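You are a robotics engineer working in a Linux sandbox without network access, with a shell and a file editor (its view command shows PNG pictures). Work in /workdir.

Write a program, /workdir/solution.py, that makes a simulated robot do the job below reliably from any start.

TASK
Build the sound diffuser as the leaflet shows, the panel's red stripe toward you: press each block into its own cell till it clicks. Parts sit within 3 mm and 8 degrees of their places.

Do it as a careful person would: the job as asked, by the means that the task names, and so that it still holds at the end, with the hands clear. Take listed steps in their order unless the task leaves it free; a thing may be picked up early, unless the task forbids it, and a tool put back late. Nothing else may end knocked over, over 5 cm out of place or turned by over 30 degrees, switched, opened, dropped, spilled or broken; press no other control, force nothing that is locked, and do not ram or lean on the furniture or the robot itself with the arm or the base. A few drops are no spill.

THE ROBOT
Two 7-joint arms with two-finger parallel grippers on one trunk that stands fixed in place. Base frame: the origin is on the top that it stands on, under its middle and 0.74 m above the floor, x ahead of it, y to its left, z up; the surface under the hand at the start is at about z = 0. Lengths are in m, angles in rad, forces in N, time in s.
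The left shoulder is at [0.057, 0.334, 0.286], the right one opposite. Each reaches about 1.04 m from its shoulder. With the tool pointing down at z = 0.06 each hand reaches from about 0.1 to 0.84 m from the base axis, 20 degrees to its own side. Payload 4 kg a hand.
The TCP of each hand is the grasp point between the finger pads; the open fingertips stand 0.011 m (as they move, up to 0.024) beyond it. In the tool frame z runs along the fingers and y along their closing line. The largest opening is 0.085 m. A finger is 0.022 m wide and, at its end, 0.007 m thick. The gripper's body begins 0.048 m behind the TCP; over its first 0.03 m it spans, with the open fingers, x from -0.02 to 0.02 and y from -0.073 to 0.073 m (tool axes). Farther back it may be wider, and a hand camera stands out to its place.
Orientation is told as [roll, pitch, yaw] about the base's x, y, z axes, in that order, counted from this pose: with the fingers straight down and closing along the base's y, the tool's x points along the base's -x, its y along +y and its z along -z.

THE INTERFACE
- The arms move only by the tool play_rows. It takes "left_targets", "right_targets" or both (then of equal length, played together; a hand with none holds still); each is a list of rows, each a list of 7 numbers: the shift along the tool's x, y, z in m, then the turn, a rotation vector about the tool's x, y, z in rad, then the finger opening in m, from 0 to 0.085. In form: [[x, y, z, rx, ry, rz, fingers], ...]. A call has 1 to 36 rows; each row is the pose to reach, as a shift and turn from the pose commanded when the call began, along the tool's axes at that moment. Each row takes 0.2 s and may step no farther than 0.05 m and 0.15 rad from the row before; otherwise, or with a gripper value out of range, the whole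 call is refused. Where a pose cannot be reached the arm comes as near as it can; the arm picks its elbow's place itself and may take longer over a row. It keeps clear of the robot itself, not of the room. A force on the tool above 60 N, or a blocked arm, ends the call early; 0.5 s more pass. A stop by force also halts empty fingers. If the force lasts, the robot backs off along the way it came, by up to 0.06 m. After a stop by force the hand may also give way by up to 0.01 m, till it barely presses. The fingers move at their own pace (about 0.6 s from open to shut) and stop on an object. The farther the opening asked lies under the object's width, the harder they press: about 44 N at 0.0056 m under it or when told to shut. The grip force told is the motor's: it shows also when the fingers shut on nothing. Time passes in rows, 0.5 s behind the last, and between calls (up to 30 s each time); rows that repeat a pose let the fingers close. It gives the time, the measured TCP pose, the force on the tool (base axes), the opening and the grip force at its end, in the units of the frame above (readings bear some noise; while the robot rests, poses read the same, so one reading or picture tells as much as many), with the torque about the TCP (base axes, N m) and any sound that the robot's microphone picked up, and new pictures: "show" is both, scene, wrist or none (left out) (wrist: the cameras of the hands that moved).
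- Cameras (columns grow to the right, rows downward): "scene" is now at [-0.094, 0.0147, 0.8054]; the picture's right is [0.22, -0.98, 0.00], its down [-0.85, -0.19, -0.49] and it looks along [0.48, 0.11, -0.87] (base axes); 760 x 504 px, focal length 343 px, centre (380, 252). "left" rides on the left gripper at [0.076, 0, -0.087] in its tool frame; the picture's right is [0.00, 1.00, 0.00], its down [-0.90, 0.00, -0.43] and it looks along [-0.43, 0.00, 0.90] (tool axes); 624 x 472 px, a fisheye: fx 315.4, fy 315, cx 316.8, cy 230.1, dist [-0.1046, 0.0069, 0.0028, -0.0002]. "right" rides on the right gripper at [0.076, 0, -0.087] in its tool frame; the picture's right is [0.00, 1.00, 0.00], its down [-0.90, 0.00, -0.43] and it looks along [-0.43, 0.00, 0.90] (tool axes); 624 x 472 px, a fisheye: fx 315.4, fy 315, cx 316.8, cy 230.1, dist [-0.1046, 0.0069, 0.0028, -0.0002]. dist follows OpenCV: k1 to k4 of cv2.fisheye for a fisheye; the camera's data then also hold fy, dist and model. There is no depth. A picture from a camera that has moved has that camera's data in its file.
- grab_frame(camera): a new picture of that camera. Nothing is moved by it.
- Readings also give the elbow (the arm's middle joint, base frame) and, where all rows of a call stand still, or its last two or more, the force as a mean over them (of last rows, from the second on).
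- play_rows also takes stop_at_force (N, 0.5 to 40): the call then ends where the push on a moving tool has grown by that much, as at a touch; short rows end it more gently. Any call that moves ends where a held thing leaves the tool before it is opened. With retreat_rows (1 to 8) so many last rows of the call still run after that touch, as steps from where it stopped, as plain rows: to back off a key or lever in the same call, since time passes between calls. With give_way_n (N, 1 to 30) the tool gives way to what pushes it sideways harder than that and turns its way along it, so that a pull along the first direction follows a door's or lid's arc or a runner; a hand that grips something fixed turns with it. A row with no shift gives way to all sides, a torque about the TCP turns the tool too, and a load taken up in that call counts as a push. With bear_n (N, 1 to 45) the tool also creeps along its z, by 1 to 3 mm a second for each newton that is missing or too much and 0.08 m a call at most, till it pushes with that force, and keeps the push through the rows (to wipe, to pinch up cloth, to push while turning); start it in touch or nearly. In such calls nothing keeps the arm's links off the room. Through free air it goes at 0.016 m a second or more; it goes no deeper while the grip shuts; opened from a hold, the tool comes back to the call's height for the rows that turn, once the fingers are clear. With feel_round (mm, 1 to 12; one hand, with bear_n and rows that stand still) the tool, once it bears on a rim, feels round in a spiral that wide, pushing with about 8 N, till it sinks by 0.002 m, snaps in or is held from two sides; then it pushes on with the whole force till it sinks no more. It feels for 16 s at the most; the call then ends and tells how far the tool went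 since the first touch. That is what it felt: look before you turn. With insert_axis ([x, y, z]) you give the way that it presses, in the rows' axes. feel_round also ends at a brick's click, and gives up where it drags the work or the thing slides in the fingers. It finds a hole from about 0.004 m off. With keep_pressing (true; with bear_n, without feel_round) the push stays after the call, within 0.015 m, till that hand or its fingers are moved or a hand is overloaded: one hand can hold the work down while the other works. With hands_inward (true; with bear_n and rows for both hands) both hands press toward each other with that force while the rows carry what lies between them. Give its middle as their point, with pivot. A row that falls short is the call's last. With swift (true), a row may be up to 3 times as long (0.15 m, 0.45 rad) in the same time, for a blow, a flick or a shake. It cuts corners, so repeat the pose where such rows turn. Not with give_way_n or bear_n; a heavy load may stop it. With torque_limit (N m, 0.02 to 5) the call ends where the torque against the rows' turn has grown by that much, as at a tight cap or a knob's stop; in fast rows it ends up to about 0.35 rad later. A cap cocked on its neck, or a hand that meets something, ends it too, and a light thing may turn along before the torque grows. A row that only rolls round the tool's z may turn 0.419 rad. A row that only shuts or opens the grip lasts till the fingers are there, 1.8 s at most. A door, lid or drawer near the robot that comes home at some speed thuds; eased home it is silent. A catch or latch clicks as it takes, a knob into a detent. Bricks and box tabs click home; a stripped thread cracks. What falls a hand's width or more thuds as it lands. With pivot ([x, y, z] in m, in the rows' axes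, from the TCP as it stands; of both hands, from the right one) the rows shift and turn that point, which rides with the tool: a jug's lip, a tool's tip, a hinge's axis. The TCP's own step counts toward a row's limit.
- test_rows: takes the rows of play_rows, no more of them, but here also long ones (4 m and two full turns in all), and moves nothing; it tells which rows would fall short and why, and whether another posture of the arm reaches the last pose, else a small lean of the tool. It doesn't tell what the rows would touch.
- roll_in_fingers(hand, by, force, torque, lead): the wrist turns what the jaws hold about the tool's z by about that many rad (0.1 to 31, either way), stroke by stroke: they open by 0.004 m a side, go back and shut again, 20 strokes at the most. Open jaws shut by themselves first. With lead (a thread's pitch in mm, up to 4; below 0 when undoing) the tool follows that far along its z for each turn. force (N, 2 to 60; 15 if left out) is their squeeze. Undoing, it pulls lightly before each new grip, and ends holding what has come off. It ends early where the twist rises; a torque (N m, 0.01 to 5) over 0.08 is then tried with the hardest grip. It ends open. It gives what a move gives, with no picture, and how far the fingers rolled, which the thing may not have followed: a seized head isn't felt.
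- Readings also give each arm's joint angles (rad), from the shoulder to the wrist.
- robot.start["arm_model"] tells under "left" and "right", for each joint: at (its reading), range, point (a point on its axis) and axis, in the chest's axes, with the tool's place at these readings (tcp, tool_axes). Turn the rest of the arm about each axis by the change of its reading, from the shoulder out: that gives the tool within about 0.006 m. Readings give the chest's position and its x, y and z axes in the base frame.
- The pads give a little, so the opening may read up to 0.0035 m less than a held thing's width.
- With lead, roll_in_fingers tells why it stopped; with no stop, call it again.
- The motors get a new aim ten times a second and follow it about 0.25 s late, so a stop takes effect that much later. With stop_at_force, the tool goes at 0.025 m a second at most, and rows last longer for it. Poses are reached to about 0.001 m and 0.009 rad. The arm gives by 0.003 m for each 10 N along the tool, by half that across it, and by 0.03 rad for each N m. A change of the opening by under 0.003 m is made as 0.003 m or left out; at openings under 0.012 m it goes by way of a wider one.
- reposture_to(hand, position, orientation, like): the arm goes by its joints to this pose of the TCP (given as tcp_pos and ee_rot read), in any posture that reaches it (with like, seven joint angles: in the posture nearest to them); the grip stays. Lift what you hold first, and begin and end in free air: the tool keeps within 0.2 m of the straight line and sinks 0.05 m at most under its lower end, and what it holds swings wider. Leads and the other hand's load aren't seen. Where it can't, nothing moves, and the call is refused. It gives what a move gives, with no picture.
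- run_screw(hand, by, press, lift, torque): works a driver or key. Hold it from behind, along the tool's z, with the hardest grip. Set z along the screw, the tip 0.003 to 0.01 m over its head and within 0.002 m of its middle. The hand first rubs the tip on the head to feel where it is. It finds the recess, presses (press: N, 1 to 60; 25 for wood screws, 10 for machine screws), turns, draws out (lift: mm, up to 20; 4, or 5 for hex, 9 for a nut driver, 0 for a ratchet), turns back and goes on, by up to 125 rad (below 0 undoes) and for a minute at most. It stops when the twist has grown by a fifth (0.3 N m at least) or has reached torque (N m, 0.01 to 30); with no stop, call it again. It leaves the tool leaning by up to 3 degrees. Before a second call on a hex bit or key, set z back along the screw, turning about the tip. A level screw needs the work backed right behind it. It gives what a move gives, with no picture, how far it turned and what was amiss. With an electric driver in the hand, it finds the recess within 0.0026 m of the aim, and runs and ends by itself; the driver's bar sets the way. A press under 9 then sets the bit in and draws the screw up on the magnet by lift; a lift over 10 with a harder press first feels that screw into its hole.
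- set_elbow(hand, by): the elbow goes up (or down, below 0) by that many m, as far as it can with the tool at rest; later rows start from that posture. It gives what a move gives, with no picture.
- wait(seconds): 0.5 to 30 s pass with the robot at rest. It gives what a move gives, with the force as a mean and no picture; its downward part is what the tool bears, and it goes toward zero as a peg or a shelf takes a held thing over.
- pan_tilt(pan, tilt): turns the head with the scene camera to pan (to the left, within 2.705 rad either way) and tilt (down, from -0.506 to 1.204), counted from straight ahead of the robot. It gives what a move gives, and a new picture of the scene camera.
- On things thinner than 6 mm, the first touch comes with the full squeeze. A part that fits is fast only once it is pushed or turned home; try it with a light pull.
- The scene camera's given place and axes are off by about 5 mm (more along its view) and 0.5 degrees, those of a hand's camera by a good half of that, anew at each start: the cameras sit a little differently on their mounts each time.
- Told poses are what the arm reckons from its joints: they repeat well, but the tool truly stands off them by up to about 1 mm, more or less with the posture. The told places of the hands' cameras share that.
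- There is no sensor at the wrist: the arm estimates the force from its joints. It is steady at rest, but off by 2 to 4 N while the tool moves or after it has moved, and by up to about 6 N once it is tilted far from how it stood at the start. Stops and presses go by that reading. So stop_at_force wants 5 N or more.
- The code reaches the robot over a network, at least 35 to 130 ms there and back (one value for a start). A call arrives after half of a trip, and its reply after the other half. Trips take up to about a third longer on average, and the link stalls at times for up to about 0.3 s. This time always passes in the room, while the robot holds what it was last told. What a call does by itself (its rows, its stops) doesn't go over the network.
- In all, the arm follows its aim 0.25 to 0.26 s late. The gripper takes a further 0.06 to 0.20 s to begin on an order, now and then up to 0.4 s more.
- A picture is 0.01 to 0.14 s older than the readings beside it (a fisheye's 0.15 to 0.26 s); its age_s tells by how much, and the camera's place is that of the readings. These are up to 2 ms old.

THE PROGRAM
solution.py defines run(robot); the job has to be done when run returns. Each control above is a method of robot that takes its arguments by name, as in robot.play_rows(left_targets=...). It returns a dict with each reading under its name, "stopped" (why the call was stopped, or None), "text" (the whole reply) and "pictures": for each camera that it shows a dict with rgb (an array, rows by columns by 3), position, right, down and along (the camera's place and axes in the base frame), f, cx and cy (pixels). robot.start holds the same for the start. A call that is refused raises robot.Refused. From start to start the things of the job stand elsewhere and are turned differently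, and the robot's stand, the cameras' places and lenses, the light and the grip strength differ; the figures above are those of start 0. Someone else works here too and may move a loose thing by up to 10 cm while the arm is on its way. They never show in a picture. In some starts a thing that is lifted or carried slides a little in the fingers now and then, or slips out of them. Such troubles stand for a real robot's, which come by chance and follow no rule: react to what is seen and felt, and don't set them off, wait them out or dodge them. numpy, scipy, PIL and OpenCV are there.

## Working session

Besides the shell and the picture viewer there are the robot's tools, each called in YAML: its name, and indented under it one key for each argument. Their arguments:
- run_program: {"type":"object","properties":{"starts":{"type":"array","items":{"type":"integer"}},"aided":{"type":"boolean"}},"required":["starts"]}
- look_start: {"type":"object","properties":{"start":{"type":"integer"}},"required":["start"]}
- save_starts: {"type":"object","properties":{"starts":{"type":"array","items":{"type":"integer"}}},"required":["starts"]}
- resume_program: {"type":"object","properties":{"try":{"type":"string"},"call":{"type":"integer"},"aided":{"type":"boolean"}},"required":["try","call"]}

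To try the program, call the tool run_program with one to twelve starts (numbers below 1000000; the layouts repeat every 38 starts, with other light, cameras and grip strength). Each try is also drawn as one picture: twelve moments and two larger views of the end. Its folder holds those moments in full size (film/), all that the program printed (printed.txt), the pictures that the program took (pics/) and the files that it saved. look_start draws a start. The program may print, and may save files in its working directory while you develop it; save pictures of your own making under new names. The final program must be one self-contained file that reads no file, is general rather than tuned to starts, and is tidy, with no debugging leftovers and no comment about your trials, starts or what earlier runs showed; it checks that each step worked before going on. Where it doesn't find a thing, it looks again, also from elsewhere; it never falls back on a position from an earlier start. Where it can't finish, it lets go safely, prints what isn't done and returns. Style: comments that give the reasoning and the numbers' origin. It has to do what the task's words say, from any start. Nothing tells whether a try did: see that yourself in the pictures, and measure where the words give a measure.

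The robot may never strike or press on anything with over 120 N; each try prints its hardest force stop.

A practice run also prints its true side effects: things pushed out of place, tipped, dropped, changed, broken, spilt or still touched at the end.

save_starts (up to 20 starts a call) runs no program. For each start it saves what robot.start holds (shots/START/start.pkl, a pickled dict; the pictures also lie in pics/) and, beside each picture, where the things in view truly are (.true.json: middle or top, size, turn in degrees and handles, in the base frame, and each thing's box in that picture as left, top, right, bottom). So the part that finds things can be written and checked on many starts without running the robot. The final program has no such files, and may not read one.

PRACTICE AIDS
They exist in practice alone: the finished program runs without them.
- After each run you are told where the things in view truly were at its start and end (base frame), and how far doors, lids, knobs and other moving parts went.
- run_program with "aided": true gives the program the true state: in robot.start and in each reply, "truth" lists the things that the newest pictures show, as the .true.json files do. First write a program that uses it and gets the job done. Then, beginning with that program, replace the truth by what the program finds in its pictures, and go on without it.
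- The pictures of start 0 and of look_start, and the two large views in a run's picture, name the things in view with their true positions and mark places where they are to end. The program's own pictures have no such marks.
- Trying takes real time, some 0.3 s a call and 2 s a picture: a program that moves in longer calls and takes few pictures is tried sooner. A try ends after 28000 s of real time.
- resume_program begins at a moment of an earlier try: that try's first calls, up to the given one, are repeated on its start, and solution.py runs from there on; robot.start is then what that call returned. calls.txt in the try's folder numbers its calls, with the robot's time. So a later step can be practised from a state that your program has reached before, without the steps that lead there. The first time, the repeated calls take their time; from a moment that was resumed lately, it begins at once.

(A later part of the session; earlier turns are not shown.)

View /workdir/runs/025_start93/film.png

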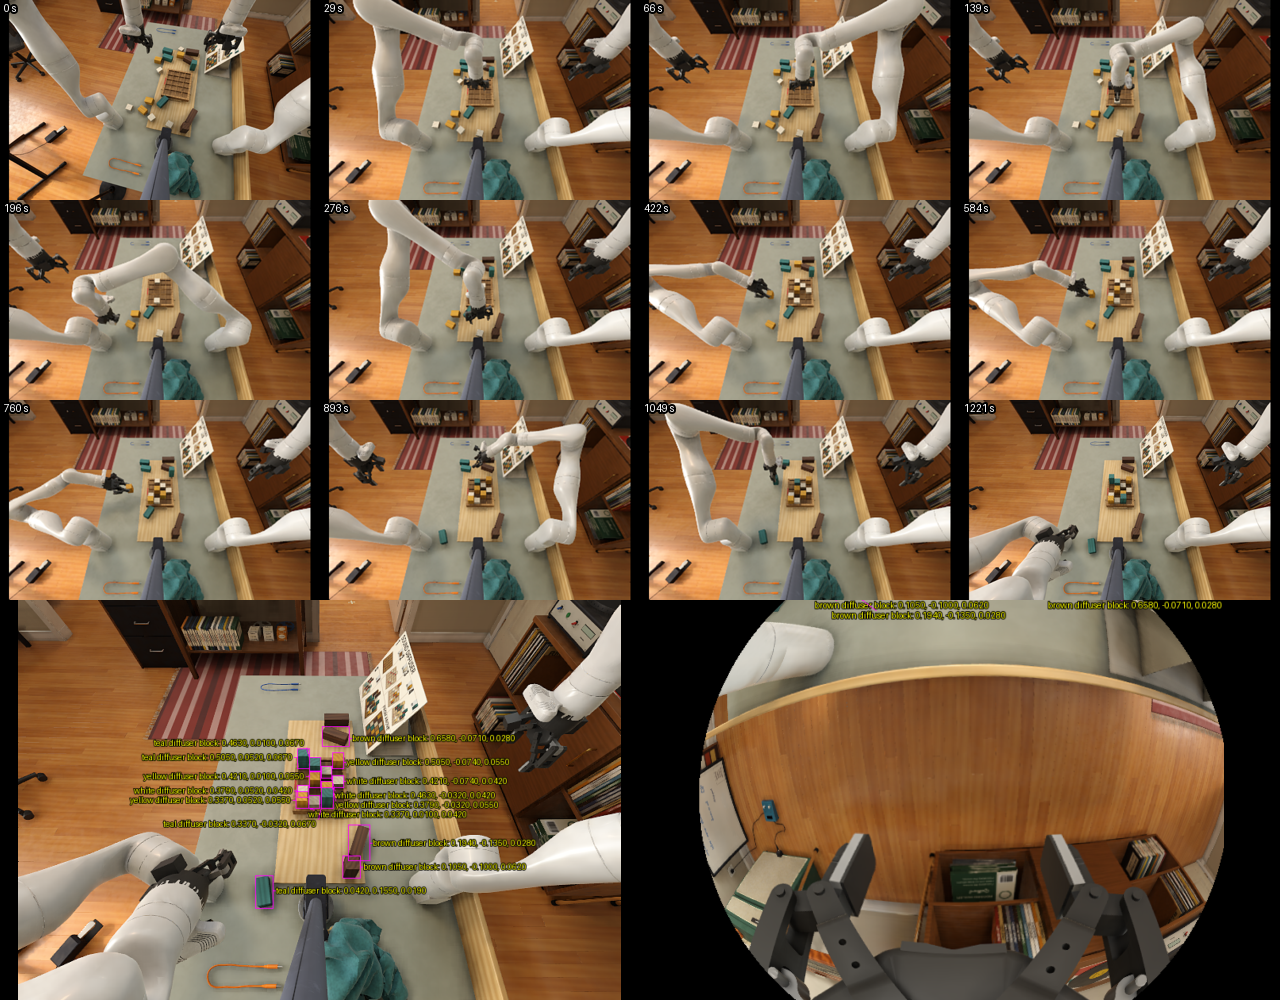

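View /workdir/runs/025_start93/film/11_1221s.png

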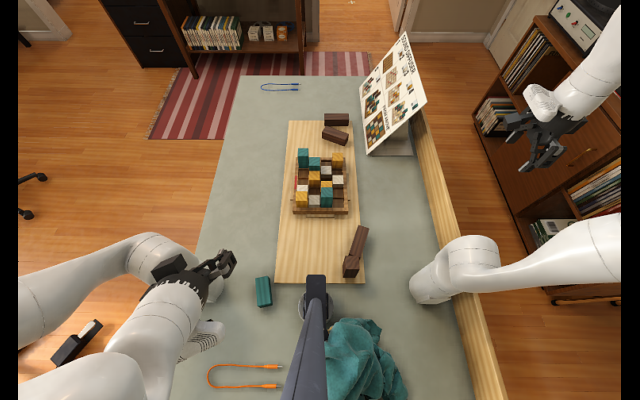

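```bash
cd /workdir; ls dev dev/parts; wc -l dev/parts/*.py; cat dev/build.sh dev/mk.sh; grep -n "^def \|^class \|    def " solution.py
```

```text
dev:
bad0.pkl
bad1.pkl
build.sh
col.py
cols.pkl
common.py
core.py
core_016.py
dbgio.py
debug.py
debug_panel.py
e1.py
e17.py
e18.py
ends016.jpg
f0.log
f1.log
fall.pkl
held.pkl
kin_test.py
layouts.pkl
layouts38.pkl
lg.sh
mini.py
mk.sh
mklay.log
mklay.py
mklay38.py
o0.jpg
o19.jpg
parts
parts_013
parts_014
parts_016
picio.py
sheet.py
sheet0.jpg
sheet12.jpg
sheet18.jpg
sheet2.py
sheet24.jpg
sheet30.jpg
sheet36.jpg
sheet6.jpg
sub.py
t1.py
t_77.py
t_81.py
t_81b.py
t_cal.py
t_cols.py
t_cols2.py
t_cols3.py
t_daz.py
t_dbg.py
t_dead.py
t_early.py
t_ext.py
t_f.py
t_f18.py
t_fake.py
t_fall.py
t_fit.py
t_fp.py
t_glare.py
t_head.py
t_held.py
t_held2.py
t_held3.py
t_leaf.py
t_load.py
t_look.py
t_loop.py
t_mast.py
t_meas.py
t_noway.py
t_osc.py
t_pan.py
t_panel.py
t_phantom.py
t_prof.py
t_replay.py
t_rest.py
t_round.py
t_s2.py
t_s3.py
t_s4.py
t_scale.py
t_surv.py
t_surv2.py
t_surv3.py
t_surv4.py
t_survey.py
t_wb.py
v.jpg
v.png
v2.jpg
view.py

dev/parts:
10_geom.py
20_arm.py
30_view.py
40_blocks.py
50_leaflet.py
60_bench.py
70_plan.py
80_job.py
   178 dev/parts/10_geom.py
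   182 dev/parts/20_arm.py
   270 dev/parts/30_view.py
   261 dev/parts/40_blocks.py
    83 dev/parts/50_leaflet.py
   166 dev/parts/60_bench.py
   249 dev/parts/70_plan.py
   451 dev/parts/80_job.py
  1840 total
#!/bin/bash
cd /workdir; cat dev/parts/[0-9]*.py > dev/core.py
#!/bin/bash
# usage: mk.sh [STOP_SEATED [STOP_T [RESUME]]]  -> debug solution.py
cd /workdir; dev/build.sh; (cat dev/core.py dev/debug.py; echo; echo "STOP_SEATED, STOP_T, DROP, RESUME = ${1:-99}, ${2:-3000}, ${3:-0}, ${4:-None}") > solution.py; python -c "import solution"
43:class Failed(Exception):
48:def unit(v):
52:def rot(v):
58:def rotvec(R):
62:def angle(Ra, Rb):
66:def swing(a, b):
72:def tool(yaw=0.0, pitch=0.0):
77:class Pose(namedtuple("Pose", "p R")):
80:    def __matmul__(self, other):
83:    def inv(self):
86:    def shifted(self, d):
89:    def apply(self, points):
96:class Boxes(namedtuple("Boxes", "c R h")):
100:    def spans(rows):
106:    def join(parts):
110:    def bars(a, b, radius):
117:    def pick(self, which):
120:    def at(self, *poses):
126:    def corners(self):
129:    def gaps(self, other, far=0.03):
145:    def hide(self, eye, points):
157:def half_size(colour):
161:class Block:
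164:    def __init__(self, colour, pose, heading=0.0):
170:    def foot_toward(self, direction):
175:    def box(self, grow=0.0):
188:def tip_reach(opening):
194:def pad_reach(opening):
199:def hand_boxes(opening):
216:def line(a, b, step=ROW_SHIFT, turns=0):
230:class Arm:
233:    def __init__(self, robot, name):
250:    def read(self, reply):
255:    def forward(self, q):
264:    def follow(self, q, poses):
290:    def boxes(self, q=None):
295:    def elbow(self, q):
304:    def stretch(self, pose):
313:    def awkward(self, q):
317:    def ease(self):
323:    def reposture(self, pose, joints):
332:    def play(self, poses, opening=None, hold=0, **options):
365:def ramp(x, zero, one):
370:def lookup(image, uv):
378:def fill_hull(mask, uv, value):
383:def grid(xs, ys, z):
388:class View:
391:    def __init__(self, picture, arm=None, arms=NOTHING):
413:    def balance(self, tint):
421:    def mount(self, error):
425:    def project(self, points):
436:    def at(self, points):
441:    def shows(self, box):
445:    def dazzled(self, block):
452:    def rosy(self, log, cast=None):
457:    def looks(self, colour, log, pixel=None, free=None):
488:def flat_pose(x, y, yaw):
492:def flat_numbers(pose):
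496:def cell_pose(cell, colour):
504:def find_panel(view, near=None):
532:def bench_tint(views, panel):
540:def panel_marks():
557:def measure_marks(view, panel, cover=None):
583:def mark_errors(camera, panel, marks):
592:def fit_panel(view, panel, cover=None, spread=(0.002, 0.002, 0.01)):
606:def calibrate(views, panel):
617:        def errors(x):
641:def edge_points(corners, n):
647:def search(score, start, spread, rounds=12, size=120):
663:class Patch:
668:    def __init__(self, view, colour, centre, cover=NOTHING, twins=NOTHING, held=False):
696:    def project(self, points):
700:    def blot(self, boxes):
705:    def terms(self, p, R):
720:    def score(self, p, R):
729:    def support(self, block):
749:def stands(pose):
754:def levelled(pose):
760:def fit_resting(patches, ground, guess, reach):
771:    def poses(x, start):
778:    def score(x, start):
785:    def settle(starts, shift, tilt, turn, rounds):
807:def fit_free(patches, guess, reach):
809:    def score(p, R):
813:    def settle(start, shift, turn, rounds):
823:def fit_held(view, hand, block):
832:    def poses(x):
836:    def score(x):
853:def misfit(profile, u, band, pixel):
864:def heading_seen(view, block, cover):
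905:def sheet_axes(x):
910:def diagram_score(view, x, reach):
931:def find_leaflet(views, panel):
951:def read_plan(view, sheet):
997:def best_views(views, block):
1005:class Bench:
1008:    def __init__(self, panel):
1012:    def ground(self, panel_top=PANEL_TOP):
1017:    def fixtures(self):
1021:    def blocks(self):
1024:    def complete(self, colour):
1027:    def block_boxes(self, without=None):
1030:    def obstacles(self, without=None):
1037:    def over_panel(self, points, margin=0.0):
1040:    def fallen(self, block):
1044:    def stands_in(self, block, cell):
1048:    def patch(self, view, block):
1057:    def measure(self, views, block, reach):
1082:    def tell_more(self, views, block):
1096:    def update(self, views):
1108:    def discover(self, view, views):
1157:def backed(pose, distance=HOVER):
1161:def hand_room(poses, opening, width, obstacles):
1173:def strain(arm, pose):
1183:def tried(earlier, pose):
1188:def effort(arm, pose):
1194:def handlings(block, pose, width):
1202:    def awkward(axis):
1217:def grasps(block, obstacles, makeshift=False):
1261:def load_boxes(arm):
1266:def arm_follows(arm, q, poses, obstacles):
1276:def route(arm, goal, then, obstacles):
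1315:def open_spots(bench, obstacles):
1325:def set_down_poses(arm, bench, obstacles, used):
1375:def seat_pose(panel, cell, block, quarter):
1381:def held_by_head(block):
1400:class Builder:
1401:    def __init__(self, robot):
1409:    def other(self, arm):
1413:    def obstacles(self, arm):
1419:    def move(self, arm, poses, **options):
1428:    def travel(self, arm, poses, **options):
1432:    def go(self, arm, choices):
1445:    def park(self, arm):
1461:    def straighten(self, arm):
1466:    def untwist(self, arm, goals):
1478:    def picture(self, arm):
1487:    def pictures(self, arm, poses):
1499:    def first_look(self):
1514:    def calibrate(self, arm):
1530:    def look_round_panel(self):
1537:    def survey(self):
1551:    def read_leaflet(self, views):
1557:    def check_load(self, arm):
1568:    def choose_grasp(self, blocks, arms):
1589:    def fetch(self, colour):
1619:    def take(self, arm, grasp):
1646:    def let_go(self, arm, opening, away):
1651:    def put_down(self, arm, depth):
1658:    def set_down(self, arm):
1675:    def insert(self, arm, cells):
1681:        def fits(pose):
1710:    def note_click(self, arm):
1719:    def lower_into(self, arm, seat, rise):
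1731:    def press_on_top(self, arm, top, block):
1743:    def free(self, arm):
1758:    def recover(self, failures):
1776:    def empty_cells(self, colour):
1779:    def handle_one(self, colour, cells):
1789:    def fill(self, colour):
1809:    def build(self):
1818:    def finish(self):
1833:def run(robot):
```

```bash
cd /workdir; cat dev/parts/10_geom.py dev/parts/20_arm.py
```

```text
"""Build the sound diffuser: press every block into the panel's cell that the leaflet shows for it.

1. The head camera finds the panel. Each hand camera is then calibrated on the panel's grid of cells,
   because the mounting error that it is told with is larger than a block's play in its cell.
2. The hand cameras look over the bench. They read the plan from the leaflet and find the blocks, by
   fitting boxes of the known sizes to colours and edges.
3. The colours are done in the leaflet's order, from the shortest blocks to the tallest. A block goes in
   foot first, held by its head, so one that lies is first stood up at a free place and taken again.
4. The hand looks again just before each grasp, and once more over the cell to see how the block sits
   in the fingers. It goes down till it touches and presses till the click is heard.
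5. When a step fails, the hand is freed, the bench is looked over again and the work goes on from what
   is seen. That covers blocks that have been moved, have slipped or have fallen on the panel.

Lengths are in m, angles in rad and forces in N; places are in the base frame unless told otherwise.
"""
import itertools
from collections import Counter, namedtuple

import cv2
import numpy as np
from scipy.optimize import least_squares, linear_sum_assignment
from scipy.spatial.transform import Rotation
from scipy.special import ndtr

# ---------------------------------------------------------------- the kit
# The kit's sizes were measured in close pictures of the parts. Where the parts are is always
# taken from the pictures.
SIDE = 0.038                      # every block is this square
LENGTH = {"white": 0.030, "yellow": 0.055, "teal": 0.080, "brown": 0.105}  # leaflet's order
COUNT = {"white": 5, "yellow": 4, "teal": 4, "brown": 4}                   # leaflet's parts list
CHAMFER, BEVEL = 0.0018, 0.0008   # round a block's foot, and round its head; only the foot clicks in
COLS, ROWS = 5, 4                 # cells along the stripe, and away from it
PITCH, WALL, RIM = 0.042, 0.003, 0.012                  # so a block has 0.5 mm of play each way
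BOARD_TOP, CELL_FLOOR, PANEL_TOP = 0.009, 0.027, 0.039  # heights over the bench
PANEL_HALF = np.array([COLS, ROWS]) * PITCH / 2 - WALL / 2 + RIM
BOARD_HALF = np.array([0.345, 0.138])  # the building board, with the panel in its middle
STRIPE_HALF = np.array([0.030, 0.0035])

UP = np.array([0.0, 0.0, 1.0])
DOWN_R = np.diag([-1.0, 1.0, -1.0])    # the tool's axes at roll = pitch = yaw = 0


class Failed(Exception):
    """A step did not work; the caller looks again or gives up."""


# ---------------------------------------------------------------- poses and boxes
def unit(v):
    return v / (np.linalg.norm(v, axis=-1, keepdims=True) + 1e-12)


def rot(v):
    """Rotation matrix (or a stack of them) of a rotation vector."""
    v = np.asarray(v, float)
    return cv2.Rodrigues(v)[0] if v.ndim == 1 else Rotation.from_rotvec(v).as_matrix()


def rotvec(R):
    return Rotation.from_matrix(R).as_rotvec()


def angle(Ra, Rb):
    return float(np.arccos(np.clip((np.trace(Ra.T @ Rb) - 1) / 2, -1, 1)))


def swing(a, b):
    """Rotation vector of the shortest turn from direction a to direction b."""
    n = np.cross(a, b)
    return unit(n) * np.arctan2(np.linalg.norm(n), a @ b)


def tool(yaw=0.0, pitch=0.0):
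    """Tool axes; a negative pitch swings the fingers away from the hand camera."""
    return rot(UP * yaw) @ rot([0.0, pitch, 0.0]) @ DOWN_R


class Pose(namedtuple("Pose", "p R")):
    """A place and axes (the columns of R)."""

    def __matmul__(self, other):
        return Pose(self.p + self.R @ other.p, self.R @ other.R)

    def inv(self):
        return Pose(-self.R.T @ self.p, self.R.T)

    def shifted(self, d):
        return Pose(self.p + d, self.R)

    def apply(self, points):
        return points @ self.R.T + self.p


CORNERS = np.array(list(itertools.product((-1.0, 1.0), repeat=3)))


class Boxes(namedtuple("Boxes", "c R h")):
    """A stack of boxes: middles, axes and half sizes."""

    @staticmethod
    def spans(rows):
        """Boxes along the axes, from rows of x0, x1, y0, y1, z0, z1."""
        s = np.array(rows, float).reshape(-1, 3, 2)
        return Boxes(s.mean(2), np.tile(np.eye(3), (len(s), 1, 1)), np.abs(s[..., 1] - s[..., 0]) / 2)

    @staticmethod
    def join(parts):
        return Boxes(*(np.concatenate(f) for f in zip(NOTHING, *parts)))

    @staticmethod
    def bars(a, b, radius):
        """Square bars from the points a to the points b."""
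        z = unit(b - a)
        x = unit(np.cross(z, [0.6, 0.8, 0.01]))
        h = np.c_[np.full((len(z), 2), radius), np.linalg.norm(b - a, axis=1) / 2 + radius / 2]
        return Boxes((a + b) / 2, np.stack([x, np.cross(z, x), z], -1), h)

    def pick(self, which):
        return Boxes(*(f[which] for f in self))

    def at(self, *poses):
        """These boxes carried to each of the poses, pose by pose."""
        p, R = np.array([a.p for a in poses]), np.array([a.R for a in poses])
        return Boxes((p[:, None] + np.einsum("nij,mj->nmi", R, self.c)).reshape(-1, 3),
                     (R[:, None] @ self.R[None]).reshape(-1, 3, 3), np.tile(self.h, (len(p), 1)))

    def corners(self):
        return self.c[:, None] + np.einsum("nij,nkj->nki", self.R, CORNERS * self.h[:, None])

    def gaps(self, other, far=0.03):
        """Each box's clearance from the other boxes (separating axes), capped at far."""
        out = np.full(len(self.c), far)
        reach = [np.einsum("nij,nj->ni", np.abs(b.R), b.h) for b in (self, other)]
        near = np.abs(self.c[:, None] - other.c[None]) < reach[0][:, None] + reach[1][None] + far
        i, j = np.nonzero(near.all(2))
        if len(i):
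            A, B = self.R[i].transpose(0, 2, 1), other.R[j].transpose(0, 2, 1)
            axes = np.concatenate([A, B, unit(np.cross(A[:, :, None], B[:, None])).reshape(-1, 9, 3)], 1)
            gap = (np.abs(axes @ (other.c[j] - self.c[i])[..., None])
                   - np.abs(axes @ self.R[i]) @ self.h[i][..., None]
                   - np.abs(axes @ other.R[j]) @ other.h[j][..., None])[..., 0]
            gap[np.linalg.norm(axes, axis=2) < 0.5] = -1.0  # parallel edges give no axis
            np.minimum.at(out, i, gap.max(1))
        return out

    def hide(self, eye, points):
        """Which of the points lie behind one of the boxes, seen from the eye."""
        o = np.einsum("nji,nj->ni", self.R, eye - self.c)[:, None]
        d = np.einsum("nji,mj->nmi", self.R, points - eye) + 1e-12
        a, b = (-self.h[:, None] - o) / d, (self.h[:, None] - o) / d
        enter, leave = np.minimum(a, b).max(2), np.maximum(a, b).min(2)
        return ((enter < leave) & (enter < 0.995) & (leave > 0)).any(0)


NOTHING = Boxes.spans([])


def half_size(colour):
    return np.array([SIDE, SIDE, LENGTH[colour]]) / 2


class Block:
    """A block; the z axis of its pose runs along its length."""

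    def __init__(self, colour, pose, heading=0.0):
        self.colour, self.pose, self.half = colour, pose, half_size(colour)
        self.heading = heading   # evidence that z points to its head (above 0) or to its foot
        self.seen_from = np.inf  # from how far off its pose was measured
        self.sure = 2.0          # how surely it is a block; see Patch.support

    def foot_toward(self, direction):
        """Whether an end points that way and has been seen to be the foot."""
        way = self.pose.R[:, 2] @ direction
        return abs(way) > 0.2 and self.heading * np.sign(way) < -0.5

    def box(self, grow=0.0):
        return Boxes(self.pose.p[None], self.pose.R[None], self.half[None] + grow)


# ---------------------------------------------------------------- the hand and the arm
OPEN = 0.085                       # the fingers' widest opening
ROW_SHIFT, ROW_TURN = 0.045, 0.14  # just under what one row may step
WRIST = 0.31                       # from the TCP back to the wrist's middle (arm model)
LINK_RADIUS = 0.05                 # the links' thickness in the pictures, rounded up
EASY_SWING = 0.8                   # rad; with the elbow so far out, all joints have room both ways
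PADS, PALM = [0, 1, 3, 4], [2, 5, 6]  # which of the hand's boxes its own camera sees


def tip_reach(opening):
    """How far the fingertips stand beyond the TCP: they swing on links 57 mm long,
    from 24 mm when shut to 11 mm when open."""
    return 0.0243 - 0.057 + np.sqrt(0.057 ** 2 - (opening / 2 - 0.006) ** 2)


def pad_reach(opening):
    """From the TCP to where the pads grip: half a pad's width short of the fingertips."""
    return tip_reach(opening) - 0.011


def hand_boxes(opening):
    """The hand's outline in the tool's axes, measured with the other hand's camera."""
    y, t = opening / 2, tip_reach(opening)
    rows = []
    for s in (-1, 1):
        rows += [[-0.011, 0.011, s * y, s * (y + 0.0075), t - 0.038, t],              # pad
                 [-0.009, 0.009, s * y, s * (y + 0.014), t - 0.040, t - 0.005],        # its back
                 [-0.017, 0.017, s * y, s * (y + 0.033), t - 0.062, t - 0.038]]        # knuckle
    wide = max(0.069, y + 0.033)
    rows += [[-0.020, 0.020, -wide, wide, -0.100, -0.048],       # palm and links
             [-0.040, 0.040, -0.040, 0.040, -WRIST, -0.098],     # housing and wrist
             [-0.053, -0.030, -0.020, 0.020, -0.122, -0.084],    # plug box
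             [0.035, 0.102, -0.020, 0.020, -0.128, -0.084],      # hand camera
             [0.035, 0.082, -0.047, 0.047, -0.172, -0.134]]      # sensor head
    return Boxes.spans(rows)


def line(a, b, step=ROW_SHIFT, turns=0):
    """Poses from a (left out) to b, a row apart. The lean and the turn about the vertical
    change evenly, so the fingers keep pointing downward; turns adds whole turns, to go
    the other way round."""
    leans = [swing(-UP, x.R[:, 2]) for x in (a, b)]
    yaws = [rotvec(rot(-lean) @ x.R @ DOWN_R)[2] for lean, x in zip(leans, (a, b))]
    turn = (yaws[1] - yaws[0] + np.pi) % (2 * np.pi) - np.pi
    turn -= np.copysign(2 * np.pi * turns, turn)
    lean = np.linalg.norm(leans[1] - leans[0])
    n = int(max(np.linalg.norm(b.p - a.p) / step, (np.hypot(turn, lean) + 0.3 * lean) / ROW_TURN)) + 1
    return [Pose(a.p + (b.p - a.p) * k, rot(leans[0] + (leans[1] - leans[0]) * k) @ tool(yaws[0] + turn * k))
            for k in np.arange(1, n + 1) / n]


class Arm:
    """One arm: its kinematics, its latest readings and what it holds."""

    def __init__(self, robot, name):
        self.robot, self.name = robot, name
        self.side = 1.0 if name == "left" else -1.0
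        model, chest = robot.start["arm_model"][name], np.array(robot.start["chest position"])
        self.zero, self.range = np.array(model["at"]), np.array(model["range"])
        self.points, self.axes = np.array(model["point"]) + chest, unit(np.array(model["axis"]))
        self.tcp = Pose(np.array(model["tcp"]) + chest, np.array(model["tool_axes"]).T)
        self.shoulder = self.points[1]
        self.read(robot.start)
        self.opening = OPEN       # the opening last asked
        self.arrived = True       # whether the last move reached its goal
        self.clicked = False      # whether a click has been heard since this was last reset
        self.give = np.zeros(3)   # by how much a push holds the tool off its commanded place
        self.held = None          # the Block in the fingers, its pose in the tool's axes
        self.camera_error = None  # see calibrate
        self.camera_tint = None   # see bench_tint

    def read(self, reply):
        get = lambda key: np.array(reply[f"{self.name}_{key}"])
        self.pose = Pose(get("tcp_pos"), Rotation.from_euler("xyz", get("ee_rot")).as_matrix() @ DOWN_R)
        self.q, self.force, self.width = get("joint angles"), get("ft_force"), float(get("gripper_width"))

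    def forward(self, q):
        """The tool's pose, and each joint's point and axis, at these joint angles."""
        R, t, points, axes = np.eye(3), np.zeros(3), np.empty((7, 3)), np.empty((7, 3))
        for i in range(7):
            points[i], axes[i] = R @ self.points[i] + t, R @ self.axes[i]
            R = R @ rot(self.axes[i] * (q[i] - self.zero[i]))
            t = points[i] - R @ self.points[i]
        return Pose(t, R) @ self.tcp, points, axes

    def follow(self, q, poses):
        """Predict the joints along a path: the arm goes by least joint motion. Gives the last
        joint angles and the links' points for each pose, or None where the path comes near a
        joint's end (the arm would then swing its elbow far out to make up for it)."""
        margin = np.array([0.15, 0.15, 0.15, 0.04, 0.15, 0.08, 0.15])
        low = np.minimum(self.range[:, 0] + margin, q - 0.01)
        high = np.maximum(self.range[:, 1] - margin, q + 0.01)
        low[3] = min(0.25, q[3] - 0.01)  # a nearly straight elbow follows badly
        links = []
        now, points, axes = self.forward(q)
        for goal in poses:
            for _ in range(8):  # damped least squares, to the accuracy of the arm itself
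                error = np.r_[goal.p - now.p, cv2.Rodrigues(goal.R @ now.R.T)[0][:, 0]]
                if np.abs(error[:3]).max() < 0.001 and np.abs(error[3:]).max() < 0.004:
                    break
                J = np.vstack([np.cross(axes, now.p - points).T, axes.T])
                step = J.T @ np.linalg.solve(J @ J.T + 1e-5 * np.eye(6), error)
                q = q + step * min(1.0, 0.12 / np.abs(step).max())
                now, points, axes = self.forward(q)
            else:
                return None
            if (q < low).any() or (q > high).any():
                return None
            links.append(points[[1, 3, 5]])
        return q, np.array(links)

    def boxes(self, q=None):
        """The arm's links and its hand, where they are now or at these joint angles."""
        pose, points, _ = self.forward(self.q if q is None else q)
        return Boxes.bars(points[[1, 3]], points[[3, 5]], LINK_RADIUS), hand_boxes(self.width).at(pose)

    def elbow(self, q):
        """How far the elbow is swung outward from the top of its circle (rad), and by how much it
        would sink between the top and the circle's side."""
        shoulder, elbow, wrist = self.forward(q)[1][[1, 3, 5]]
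        axis = unit(wrist - shoulder)
        top = UP - axis * axis[2]
        up, out = (elbow - shoulder) @ unit(top), (elbow - shoulder) @ unit(np.cross(top, axis)) * self.side
        return np.arctan2(out, up), np.hypot(out, up) * np.linalg.norm(top)

    def stretch(self, pose):
        """At this pose, the distance from shoulder to wrist and how far the wrist bends with the elbow at ease."""
        upper, fore = np.linalg.norm(np.diff(self.points[[1, 3, 5]], axis=0), axis=1)
        axis = pose.p - pose.R[:, 2] * WRIST - self.shoulder
        far = np.linalg.norm(axis)
        axis, along = axis / far, np.clip((far ** 2 + fore ** 2 - upper ** 2) / (2 * far * fore), -1, 1)
        elbow = rot(axis * -self.side * EASY_SWING) @ unit(UP - axis * axis[2])
        return far, np.arccos((axis * along - elbow * np.sqrt(1 - along ** 2)) @ pose.R[:, 2])

    def awkward(self, q):
        """Whether the elbow has drifted over the top, or a joint has turned over or toward its end."""
        return self.elbow(q)[0] < 0.05 or min(q[1], q[5]) < 0 or np.abs(q[[0, 2, 4]]).max() > 2.7

    def ease(self):
        """Swing the elbow back if it has drifted 0.3 rad or more from its ease; the tool stays at rest."""
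        swung, drop = self.elbow(self.q)
        if 0.05 < swung < 0.5 or swung > 1.25:
            self.read(self.robot.set_elbow(hand=self.name, by=float(drop * (np.cos(EASY_SWING) - np.cos(swung)))))

    def reposture(self, pose, joints):
        """Go to the pose in the posture nearest to these joint angles; tells whether there was a way."""
        turn = Rotation.from_matrix(pose.R @ DOWN_R).as_euler("xyz").tolist()
        try:
            self.read(self.robot.reposture_to(hand=self.name, position=pose.p.tolist(), orientation=turn, like=joints))
        except self.robot.Refused:
            return False
        return True

    def play(self, poses, opening=None, hold=0, **options):
        """Go through the poses, then stand for hold rows; gives why it was stopped, or None. Rows count
        from the pose last commanded. Unless the tool is pushing, that is taken to be the measured one,
        so errors cannot add up."""
        self.opening = self.opening if opening is None else opening
        poses = list(poses) + [(poses or [self.pose])[-1]] * hold
        while True:
            aim = self.pose.shifted(self.give)
            poses[:1] = line(aim, poses[0], step=0.049)
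            rows, back = [], aim.inv()
            for pose in poses[:36]:
                local = back @ pose
                row = np.r_[local.p, rotvec(local.R), self.opening]
                if rows and np.linalg.norm(row[3:6] - rows[-1][3:6]) > 0.149:
                    break  # far from the call's first pose, rotation vectors step wider
                rows.append(row)
            targets = {f"{self.name}_targets": np.round(rows, 6).tolist()}
            reply = self.robot.play_rows(**targets, show="none", **options)
            self.read(reply)
            self.clicked |= "snap" in str(reply.get("heard"))
            goal, poses = poses[len(rows) - 1], poses[len(rows):]
            short = goal.p - self.pose.p
            # A light push holds the tool off by some mm; farther off, the pose was out of reach.
            self.arrived = np.linalg.norm(short) < 0.012 and angle(goal.R, self.pose.R) < 0.06
            self.give = short * ("stop_at_force" in options and not reply["stopped"] and np.linalg.norm(short) > 0.004)
            if reply["stopped"] or not self.arrived or not poses:
                return reply["stopped"]
```

```bash
cd /workdir; cat dev/parts/80_job.py
```

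```text
# ---------------------------------------------------------------- the job
GUARD = 9.0        # N; a touch. The force reading is off by up to 4 N while the arm moves.
GRIP_BEARS = 19.0  # N; a block clicks home at about 16 N and slides in a weak grip from about 22 N
PRESS = 32.0       # N; with the fingertips on its head. Push fits take 30 N at the most.
RELEASE = 0.052    # the opening that lets go of a block among its neighbours: 7 mm each side
CELL_DEPTH = PANEL_TOP - CELL_FLOOR
PARKING = np.array([0.32, 0.50, 0.32])  # the left hand's; high up and beside the bench
EASY = [-1.75, 0.55, -1.8, 1.8, 0.55, 1.45, 0.0]  # joints there: elbow up and out, all far from their ends


class Builder:
    def __init__(self, robot):
        self.robot, self.arms = robot, [Arm(robot, "left"), Arm(robot, "right")]
        self.bench, self.plan = None, {}      # the plan holds each cell's colour
        self.parked, self.surveys = set(), 0  # the arms out of the way; how often the bench was looked over
        self.vain = []    # tool poses at which a grasp has failed
        self.used = []    # tool poses at which a block was set down since the last one went in
        self.around = []  # views of the panel, if nothing has been touched since they were taken

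    def other(self, arm):
        return self.arms[arm is self.arms[0]]

    # ------------------------------------------------------------ moving
    def obstacles(self, arm):
        parts = [self.bench.obstacles() if self.bench else STAND, *self.other(arm).boxes()]
        parts += [] if self.surveys else [UNSEEN]
        parts += [] if self.bench and self.bench.sheet else [UNSEEN_LEAFLET]
        return Boxes.join(parts)

    def move(self, arm, poses, **options):
        """Play a path; a block in the fingers has to stay there. Tells whether the arm got through."""
        self.parked.discard(arm)
        stopped = arm.play(poses, **options)
        if arm.held and arm.width < arm.opening + SQUEEZE / 2:  # only empty fingers get to the opening asked
            arm.held = None
            raise Failed("the block slipped out of the fingers")
        return arm.arrived and not stopped

    def travel(self, arm, poses, **options):
        if not self.move(arm, poses, **options):
            raise Failed(f"the {arm.name} arm was stopped on its way")

    def go(self, arm, choices):
        """Go to the first goal that has a route; choices are (goal, poses to follow later, label).
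        Gives that label."""
        self.park(self.other(arm))
        arm.ease()
        obstacles = self.obstacles(arm)
        for goal, then, label in choices:
            path = route(arm, goal, then, obstacles)
            if path:
                self.travel(arm, path, opening=None if arm.held else OPEN, hold=1)
                return label
        raise Failed(f"no way for the {arm.name} arm")

    def park(self, arm):
        """Take the arm out to its own side, where it hides nothing and is not in the other's way.
        Its elbow drifts as it works; there it has the room to take an easy posture again."""
        if arm in self.parked:
            return
        place, obstacles = PARKING * [1, arm.side, 1], self.obstacles(arm)
        goals = [Pose(place, tool(arm.side * yaw)) for yaw in (3.0, 2.3, 1.6, 3.9)]
        paths = (route(arm, goal, [], obstacles) for goal in sorted(goals, key=lambda g: angle(g.R, arm.pose.R)))
        path = next(filter(None, paths), None)
        if path:
            self.travel(arm, path, opening=OPEN)
        if not path or arm.awkward(arm.q):
            self.untwist(arm, goals)
        arm.ease()
        self.parked.add(arm)

    def straighten(self, arm):
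        """An empty arm that has wound itself up takes an easy posture again, at its parking place."""
        if arm.awkward(arm.q):
            self.park(arm)

    def untwist(self, arm, goals):
        """Go to one of the goals, which differ only in yaw, by a change of posture. That swings the
        arm wide, so the hand first rises and goes as near to them as it can."""
        high = Pose(np.r_[arm.pose.p[:2], goals[0].p[2]], arm.pose.R)
        self.move(arm, line(arm.pose, high))
        for start in [Pose(goals[0].p, high.R)] + goals:  # whether there is a way depends on the wrist's turn
            self.move(arm, line(arm.pose, start))
            if any(arm.reposture(goal, EASY) for goal in goals):
                return
        raise Failed(f"the {arm.name} arm cannot change its posture")

    # ------------------------------------------------------------ looking
    def picture(self, arm):
        held = [arm.held.box(0.006).at(arm.pose)] if arm.held else []
        view = View(self.robot.grab_frame(camera=arm.name)["pictures"][arm.name], arm,
                    Boxes.join([*self.other(arm).boxes(), arm.boxes()[0].pick([0])] + held))
        if arm.camera_error is not None:
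            view.mount(arm.camera_error)
            view.balance(arm.camera_tint)
        return view

    def pictures(self, arm, poses):
        """A view from each of the poses that the arm can get to."""
        views = []
        for pose in poses:
            try:
                self.straighten(arm)
                self.go(arm, [(pose, [], None)])
                views.append(self.picture(arm))
            except Failed as error:
                print("View left out:", error)
        return views

    def first_look(self):
        """Find the panel with the head camera; the hand cameras then confirm it and look over the bench."""
        for pan, tilt in ((0.0, 1.05), (0.3, 0.95), (-0.3, 1.15)):
            for arm in self.arms[::-1]:
                self.park(arm)
            self.robot.pan_tilt(pan=pan, tilt=tilt)
            panel = find_panel(View(self.robot.grab_frame(camera="scene")["pictures"]["scene"]))
            if panel is not None:
                self.bench = Bench(panel)
                try:
                    return self.survey()
                except Failed as error:
                    print("Looking again:", error)
        raise Failed("the panel was not found")

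    def calibrate(self, arm):
        """Find the hand camera's mounting error, and the panel's exact pose, from above the panel.
        Gives the views taken."""
        for height in (0.17, 0.20, 0.185):
            poses = [Pose(self.bench.panel.p + rot(UP * yaw) @ [ahead, 0, height], tool(yaw, 0.1))
                     for yaw, ahead in ((1.57 * arm.side, 0.03), (3.0 * arm.side, 0.07), (4.6 * arm.side, 0.03))]
            views = self.pictures(arm, poses)
            if len(views) > 1:
                error, panel, miss = calibrate(views, self.bench.panel)
                if miss < 0.6:  # mm; about a pixel
                    arm.camera_error, arm.camera_tint, self.bench.panel = error, bench_tint(views, panel), panel
                    for view in views:
                        view.balance(arm.camera_tint)
                    return views
        raise Failed("the panel's cells could not be measured")

    def look_round_panel(self):
        """Slanting views from four sides tell how a block lies that has fallen on the panel."""
        arm = min(self.arms, key=lambda a: a in self.parked)
        self.around = self.pictures(arm, [Pose(self.bench.panel.p + rot(UP * yaw) @ [-0.06, 0, 0.23], tool(yaw, -0.2))
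                                          for yaw in arm.side * np.array([0.1, 1.5, 3.0, 4.4])])
        self.bench.update(self.around)

    def survey(self):
        """Look over the whole bench; each further survey looks from other places, and closer."""
        shift = np.array([[0, 0, 0], [0.05, 0.06, -0.04], [-0.03, -0.07, -0.04]])[self.surveys % 3]
        views = []
        for arm, places in zip(self.arms, SURVEY):
            if arm.camera_error is None:
                views += self.calibrate(arm)
            poses = [Pose(p + shift * [1, arm.side, 1], tool(yaw, pitch)) for *p, yaw, pitch in places]
            views += self.pictures(arm, poses)
        if not self.plan:
            self.read_leaflet(views)
        self.bench.update(self.around + views)
        self.surveys += 1

    def read_leaflet(self, views):
        sheet = find_leaflet(views, self.bench.panel)
        plan = sheet and next(filter(None, (read_plan(view, sheet) for view in views)), None)
        if plan:
            self.bench.sheet, self.plan = sheet, plan

    def check_load(self, arm):
        """Look at how the block sits in the fingers, since it may have slid, and at what lies
        below. Gives the view."""
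        view = self.picture(arm)
        arm.held.pose = fit_held(view, arm.pose, arm.held) or arm.held.pose
        arm.held.heading += heading_seen(view, Block(arm.held.colour, arm.pose @ arm.held.pose), NOTHING)
        view.arms = Boxes.join([view.arms, arm.held.box(0.006).at(arm.pose)])
        self.bench.update([view])
        return view

    # ------------------------------------------------------------ taking a block
    def choose_grasp(self, blocks, arms):
        """The best grasp that an arm can get to, as (arm, grasp), or None. Doubtful blocks come last, and
        a grasp that has failed is tried again only if nothing else is left."""
        for arm in arms:
            arm.ease()
        for makeshift in (False, True):
            options = []
            for grasp in (g for block in blocks for g in grasps(block, self.bench.obstacles(block), makeshift)):
                pose, vain = grasp.pose, tried(self.vain, grasp.pose)
                for arm in arms if makeshift or vain < 4 else ():
                    cost = (grasp.cost + vain + strain(arm, pose) + 25 * max(0, 1.6 - grasp.block.sure)
                            + effort(arm, backed(pose)) + 0.8 * (arm in self.parked))
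                    if cost < np.inf:
                        options.append((cost, arm, grasp))
            for _, arm, grasp in sorted(options, key=lambda option: option[0])[:40]:
                other = self.other(arm)  # it will be parked by then
                obstacles = Boxes.join([self.bench.obstacles(), *other.boxes(None if other in self.parked else EASY)])
                if route(arm, backed(grasp.pose), [grasp.pose, grasp.pose.shifted(UP * LIFT)], obstacles):
                    return arm, grasp
        return None

    def fetch(self, colour):
        """Pick up a block that is in the way on the panel, else one of that colour or, if all
        are hemmed in, a neighbour. Gives the arm."""
        loose = self.bench.loose
        if any(map(self.bench.fallen, loose)) and not self.around:
            self.look_round_panel()
        wanted = list(filter(self.bench.fallen, loose)) or [b for b in loose if b.colour == colour]
        near = [b for b in loose if b not in wanted and any(np.linalg.norm(b.pose.p - w.pose.p) < 0.13 for w in wanted)]
        choice = self.choose_grasp(wanted, self.arms) or self.choose_grasp(near, self.arms)
        # Look from just above it, since it may have been moved, and choose again.
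        for _ in range(3):
            if choice is None:
                break
            arm, grasp = choice
            self.vain.append(grasp.pose)
            self.go(arm, [(backed(grasp.pose), [grasp.pose, grasp.pose.shifted(UP * LIFT)], None)])
            view = self.picture(arm)
            self.bench.update([view] + (self.around if self.bench.fallen(grasp.block) else []))
            if grasp.block not in loose:
                raise Failed(f"the {grasp.block.colour} block is no longer there")
            grasp.block.heading += heading_seen(view, grasp.block, self.bench.block_boxes(grasp.block))
            self.vain.pop()
            choice = self.choose_grasp([grasp.block], [arm])
            if (choice and np.linalg.norm(backed(choice[1].pose).p - arm.pose.p) < 0.04
                    and angle(choice[1].pose.R, arm.pose.R) < 0.45):  # much the same grasp
                self.take(*choice)
                return arm
            self.vain.append(grasp.pose)
        raise Failed(f"no {colour} block is in sight and in reach")

    def take(self, arm, grasp):
        """Go down on the block, check by the opening that it is gripped, and lift it."""
        block, self.around = grasp.block, []
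        self.bench.loose.remove(block)  # if this fails, it was not as it seemed and has to be found anew
        self.vain.append(grasp.pose)
        self.travel(arm, line(arm.pose, backed(grasp.pose)), opening=grasp.opening)
        self.move(arm, line(arm.pose, grasp.pose, 0.02), stop_at_force=GUARD)
        if np.linalg.norm(arm.pose.p - grasp.pose.p) > 0.004:
            raise Failed("the fingers touched something on their way down")
        pose = arm.pose.inv() @ block.pose
        arm.play([], opening=grasp.width - SQUEEZE, hold=2)
        # The pads centre the block and turn it square to them, unless friction locks it askew
        # first. Each rad of that adds a pad's width to the opening.
        face = pose.R[:, np.abs(pose.R[1]).argmax()]
        skew, locked = swing(face * np.sign(face[1]), np.eye(3)[1]), (arm.width - grasp.width) / 0.022
        if not -0.14 < locked < min(0.35, 0.14 + np.linalg.norm(skew)):
            raise Failed(f"the fingers did not shut on the {block.colour} block's faces")
        self.vain.pop()
        square = rot(unit(skew) * max(0, np.linalg.norm(skew) - max(0, locked - 0.03)))
        pads = UP * pad_reach(grasp.width)
        gripped = Pose((square @ (pose.p - pads) + pads) * [1, 0, 1], square @ pose.R)
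        arm.held = Block(block.colour, gripped, block.heading)
        self.travel(arm, line(arm.pose, arm.pose.shifted(UP * LIFT), 0.02), hold=1)
        if grasp.handlings:  # where it is set down depends on how it hangs
            self.check_load(arm)

    # ------------------------------------------------------------ placing it
    def let_go(self, arm, opening, away):
        arm.held = None
        arm.play([], opening=opening, hold=2)
        self.travel(arm, line(arm.pose, arm.pose.shifted(away), 0.025))

    def put_down(self, arm, depth):
        """Lower the held block, by depth at the most, till it touches, and let go."""
        self.move(arm, line(arm.pose, arm.pose.shifted(-UP * depth), 0.0025), stop_at_force=GUARD - 2)
        self.bench.loose.append(Block(arm.held.colour, arm.pose @ arm.held.pose, arm.held.heading))
        self.used.append(arm.pose)
        self.let_go(arm, OPEN, -arm.pose.R[:, 2] * HOVER)

    def set_down(self, arm):
        """Set the held block down in the open. It may have slid on the way, or the place may have
        been taken; if the pictures keep disagreeing, the touch has to do."""
        for look in (True, True, True, False):
            poses = set_down_poses(arm, self.bench, self.obstacles(arm), self.used)
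            pose = self.go(arm, ((p.shifted(UP * LIFT), [p, backed(p)], p) for p in poses))
            if look:
                target, upside_down = pose @ arm.held.pose, arm.held.foot_toward(-UP)
                self.check_load(arm)
                pose = target @ arm.held.pose.inv()
                if (hand_room([pose], OPEN, arm.width, self.obstacles(arm))[0] > 0 and angle(pose.R, arm.pose.R) < 0.3
                        and arm.held.foot_toward(-UP) == upside_down
                        and arm.held.box(0.01).at(pose).gaps(self.bench.block_boxes())[0] > 0):
                    break
        self.travel(arm, line(arm.pose, pose.shifted(UP * 0.025), 0.025), hold=1)
        self.put_down(arm, 0.05)

    def insert(self, arm, cells):
        """Press the held block into one of the cells till it clicks."""
        block, bench, arm.clicked = arm.held, self.bench, False
        # The block's foot passes 15 mm over the tallest seated block.
        rise = UP * (max([CELL_DEPTH] + [LENGTH[c] for c in bench.seated.values()]) + 0.015)

        def fits(pose):
            return (held_by_head(block) and hand_room([pose], RELEASE, SIDE, self.obstacles(arm))[0] > 0
                    and block.box().at(pose).gaps(Boxes.join(b.box() for b in bench.loose))[0] > 0)

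        for _ in range(3):
            ways = [(seat_pose(bench.panel, cell, block, quarter), (cell, quarter))
                    for cell, quarter in itertools.product(cells, range(4))]
            cell, quarter = self.go(arm, ((pose.shifted(rise), [pose], way) for pose, way
                                          in sorted(ways, key=lambda w: effort(arm, w[0])) if fits(pose)))
            # Block and panel are measured in the same picture, so the camera's errors largely cancel.
            view = self.check_load(arm)
            panel = fit_panel(view, bench.panel, Boxes.join([view.arms, bench.block_boxes()]))
            seat = seat_pose(panel, cell, block, quarter)
            if not held_by_head(block):
                return self.set_down(arm)
            if fits(seat) and self.lower_into(arm, seat, rise):
                placed = Block(block.colour, panel @ cell_pose(cell, block.colour))
                top = Pose(placed.pose.p + UP * block.half[2] - seat.R[:, 2] * tip_reach(0.0), seat.R)
                try:
                    self.let_go(arm, RELEASE, UP * (top.p[2] + CELL_DEPTH + 0.008 - arm.pose.p[2]))
                    if not arm.clicked:
                        self.press_on_top(arm, top, placed)
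                finally:
                    bench.loose.append(placed)
                    self.note_click(arm)
                return self.travel(arm, line(arm.pose, top.shifted(UP * 0.04)))
            self.travel(arm, line(arm.pose, Pose(np.r_[arm.pose.p[:2], seat.p[2]] + rise, arm.pose.R), 0.02))
        raise Failed("the block did not go into its cell")

    def note_click(self, arm):
        """After a click, count the block that stands in a cell of its own as seated."""
        for block in list(self.bench.loose) if arm.clicked else []:
            for cell in self.empty_cells(block.colour):
                if self.bench.stands_in(block, cell):
                    self.bench.loose.remove(block)
                    self.bench.seated[cell] = block.colour
        arm.clicked = False

    def lower_into(self, arm, seat, rise):
        """Lower the held block into its cell and press it as hard as the grip bears. Tells whether
        it went in."""
        self.travel(arm, line(arm.pose, seat.shifted(rise)), hold=1)
        self.move(arm, line(arm.pose, seat.shifted(-UP * 0.003), 0.02), stop_at_force=GUARD)
        if 0.005 < arm.pose.p[2] - seat.p[2] < CELL_DEPTH + 0.005 and not arm.clicked:  # it stands on a wall
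            self.move(arm, [], hold=5, bear_n=GUARD + 3, feel_round=4, insert_axis=(-UP @ arm.pose.R).tolist())
        if arm.pose.p[2] - seat.p[2] < CELL_DEPTH - 0.004 and not arm.clicked:
            # The arm gives by 0.7 mm for each N.
            self.move(arm, line(arm.pose, arm.pose.shifted(-UP * 0.022), 0.002), stop_at_force=GRIP_BEARS)
        return arm.clicked or arm.pose.p[2] - seat.p[2] < 0.005

    def press_on_top(self, arm, top, block):
        """Press a block that stands in its cell with the shut fingertips till it clicks. top: the tool's
        pose with the fingertips on the seated block."""
        arm.play([], opening=0.0, hold=2)
        self.move(arm, line(arm.pose, top.shifted(UP * 0.005), 0.01), stop_at_force=GUARD)
        self.move(arm, line(arm.pose, top.shifted(-UP * 0.028), 0.002), stop_at_force=PRESS)
        if not arm.clicked:
            if abs(arm.pose.p[2] - top.p[2]) < 0.004:  # down on the cell's floor, yet no click
                block.heading = -6.0
            raise Failed("the block did not click" + (", so it is upside down" if block.heading else ""))

    # ------------------------------------------------------------ the whole job
    def free(self, arm):
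        """Get the hand clear and empty after a step that failed."""
        if arm.held:
            rise = max(0.0, 0.15 + LENGTH[arm.held.colour] - arm.pose.p[2])
            self.move(arm, line(arm.pose, arm.pose.shifted(UP * rise), 0.02))
            self.check_load(arm)
            try:
                self.set_down(arm)
            except Failed:
                if arm.held:  # no better place can be reached
                    self.put_down(arm, arm.pose.p[2])
        elif arm.pose.p[2] < 0.2:
            arm.play([], opening=min(OPEN, arm.width + 0.015), hold=2)
            arm.play(line(arm.pose, backed(arm.pose), 0.02))

    def recover(self, failures):
        """Free the hand and look again: nearby; then, if a block is missing or steps keep failing,
        round the panel and everywhere."""
        bench, self.around = self.bench, []
        for arm in self.arms:
            if arm not in self.parked:
                self.free(arm)
                bench.update([self.picture(arm)])
                if failures > 1:
                    self.park(arm)
        puzzled = lambda: len(bench.blocks()) < sum(COUNT.values()) or failures % 3 == 0
        if puzzled() or any(map(bench.fallen, bench.loose)):
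            self.look_round_panel()
        for arm in self.arms:
            self.note_click(arm)  # a block that slips just over its cell may click in by itself
        if puzzled():
            self.survey()

    def empty_cells(self, colour):
        return [cell for cell, c in self.plan.items() if c == colour and cell not in self.bench.seated]

    def handle_one(self, colour, cells):
        """Take a block, and press it in or else set it down where it can be taken better."""
        for arm in self.arms:
            self.straighten(arm)
        arm = self.fetch(colour)
        if arm.held.colour == colour and held_by_head(arm.held):
            self.insert(arm, cells)
        else:
            self.set_down(arm)

    def fill(self, colour):
        """One step of the leaflet: all blocks of a colour. A block takes up to three handlings; many
        more mean that it cannot be done."""
        failures, upset, rounds = 0, False, 0
        while (cells := self.empty_cells(colour)) or upset:
            rounds += 1
            if rounds > 40:
                raise Failed(f"a {colour} block cannot be placed")
            try:
                if upset:
                    self.recover(failures)
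                else:
                    self.handle_one(colour, cells)
                upset = False
            except (Failed, self.robot.Refused) as error:
                print("Trying again:", error)
                failures, upset = failures + 1, True
            if self.empty_cells(colour) != cells:
                failures, rounds, self.used = int(upset), 0, []

    def build(self):
        self.first_look()
        while self.surveys < 3 and not (self.plan and len(self.bench.loose) >= sum(COUNT.values())):
            self.survey()
        if not self.plan:
            raise Failed("the leaflet could not be read")
        for colour in LENGTH:
            self.fill(colour)

    def finish(self):
        """Leave the hands empty and clear, and tell what is not done."""
        for arm in self.arms:
            try:
                self.free(arm)
                self.park(arm)
            except (Failed, self.robot.Refused) as error:
                print(f"The {arm.name} arm is not clear:", error)
        missing = Counter(COUNT) - Counter(self.bench.seated.values() if self.bench else [])
        if missing:
            print("Not done. Blocks still to press in:", dict(missing))
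        else:
            print("Done: every block is pressed home in its cell.")


def run(robot):
    """Build the diffuser; whatever happens, end with the hands empty and clear."""
    builder = Builder(robot)
    try:
        builder.build()
    except (Failed, robot.Refused) as error:
        print("Stopped:", error)
    builder.finish()
```

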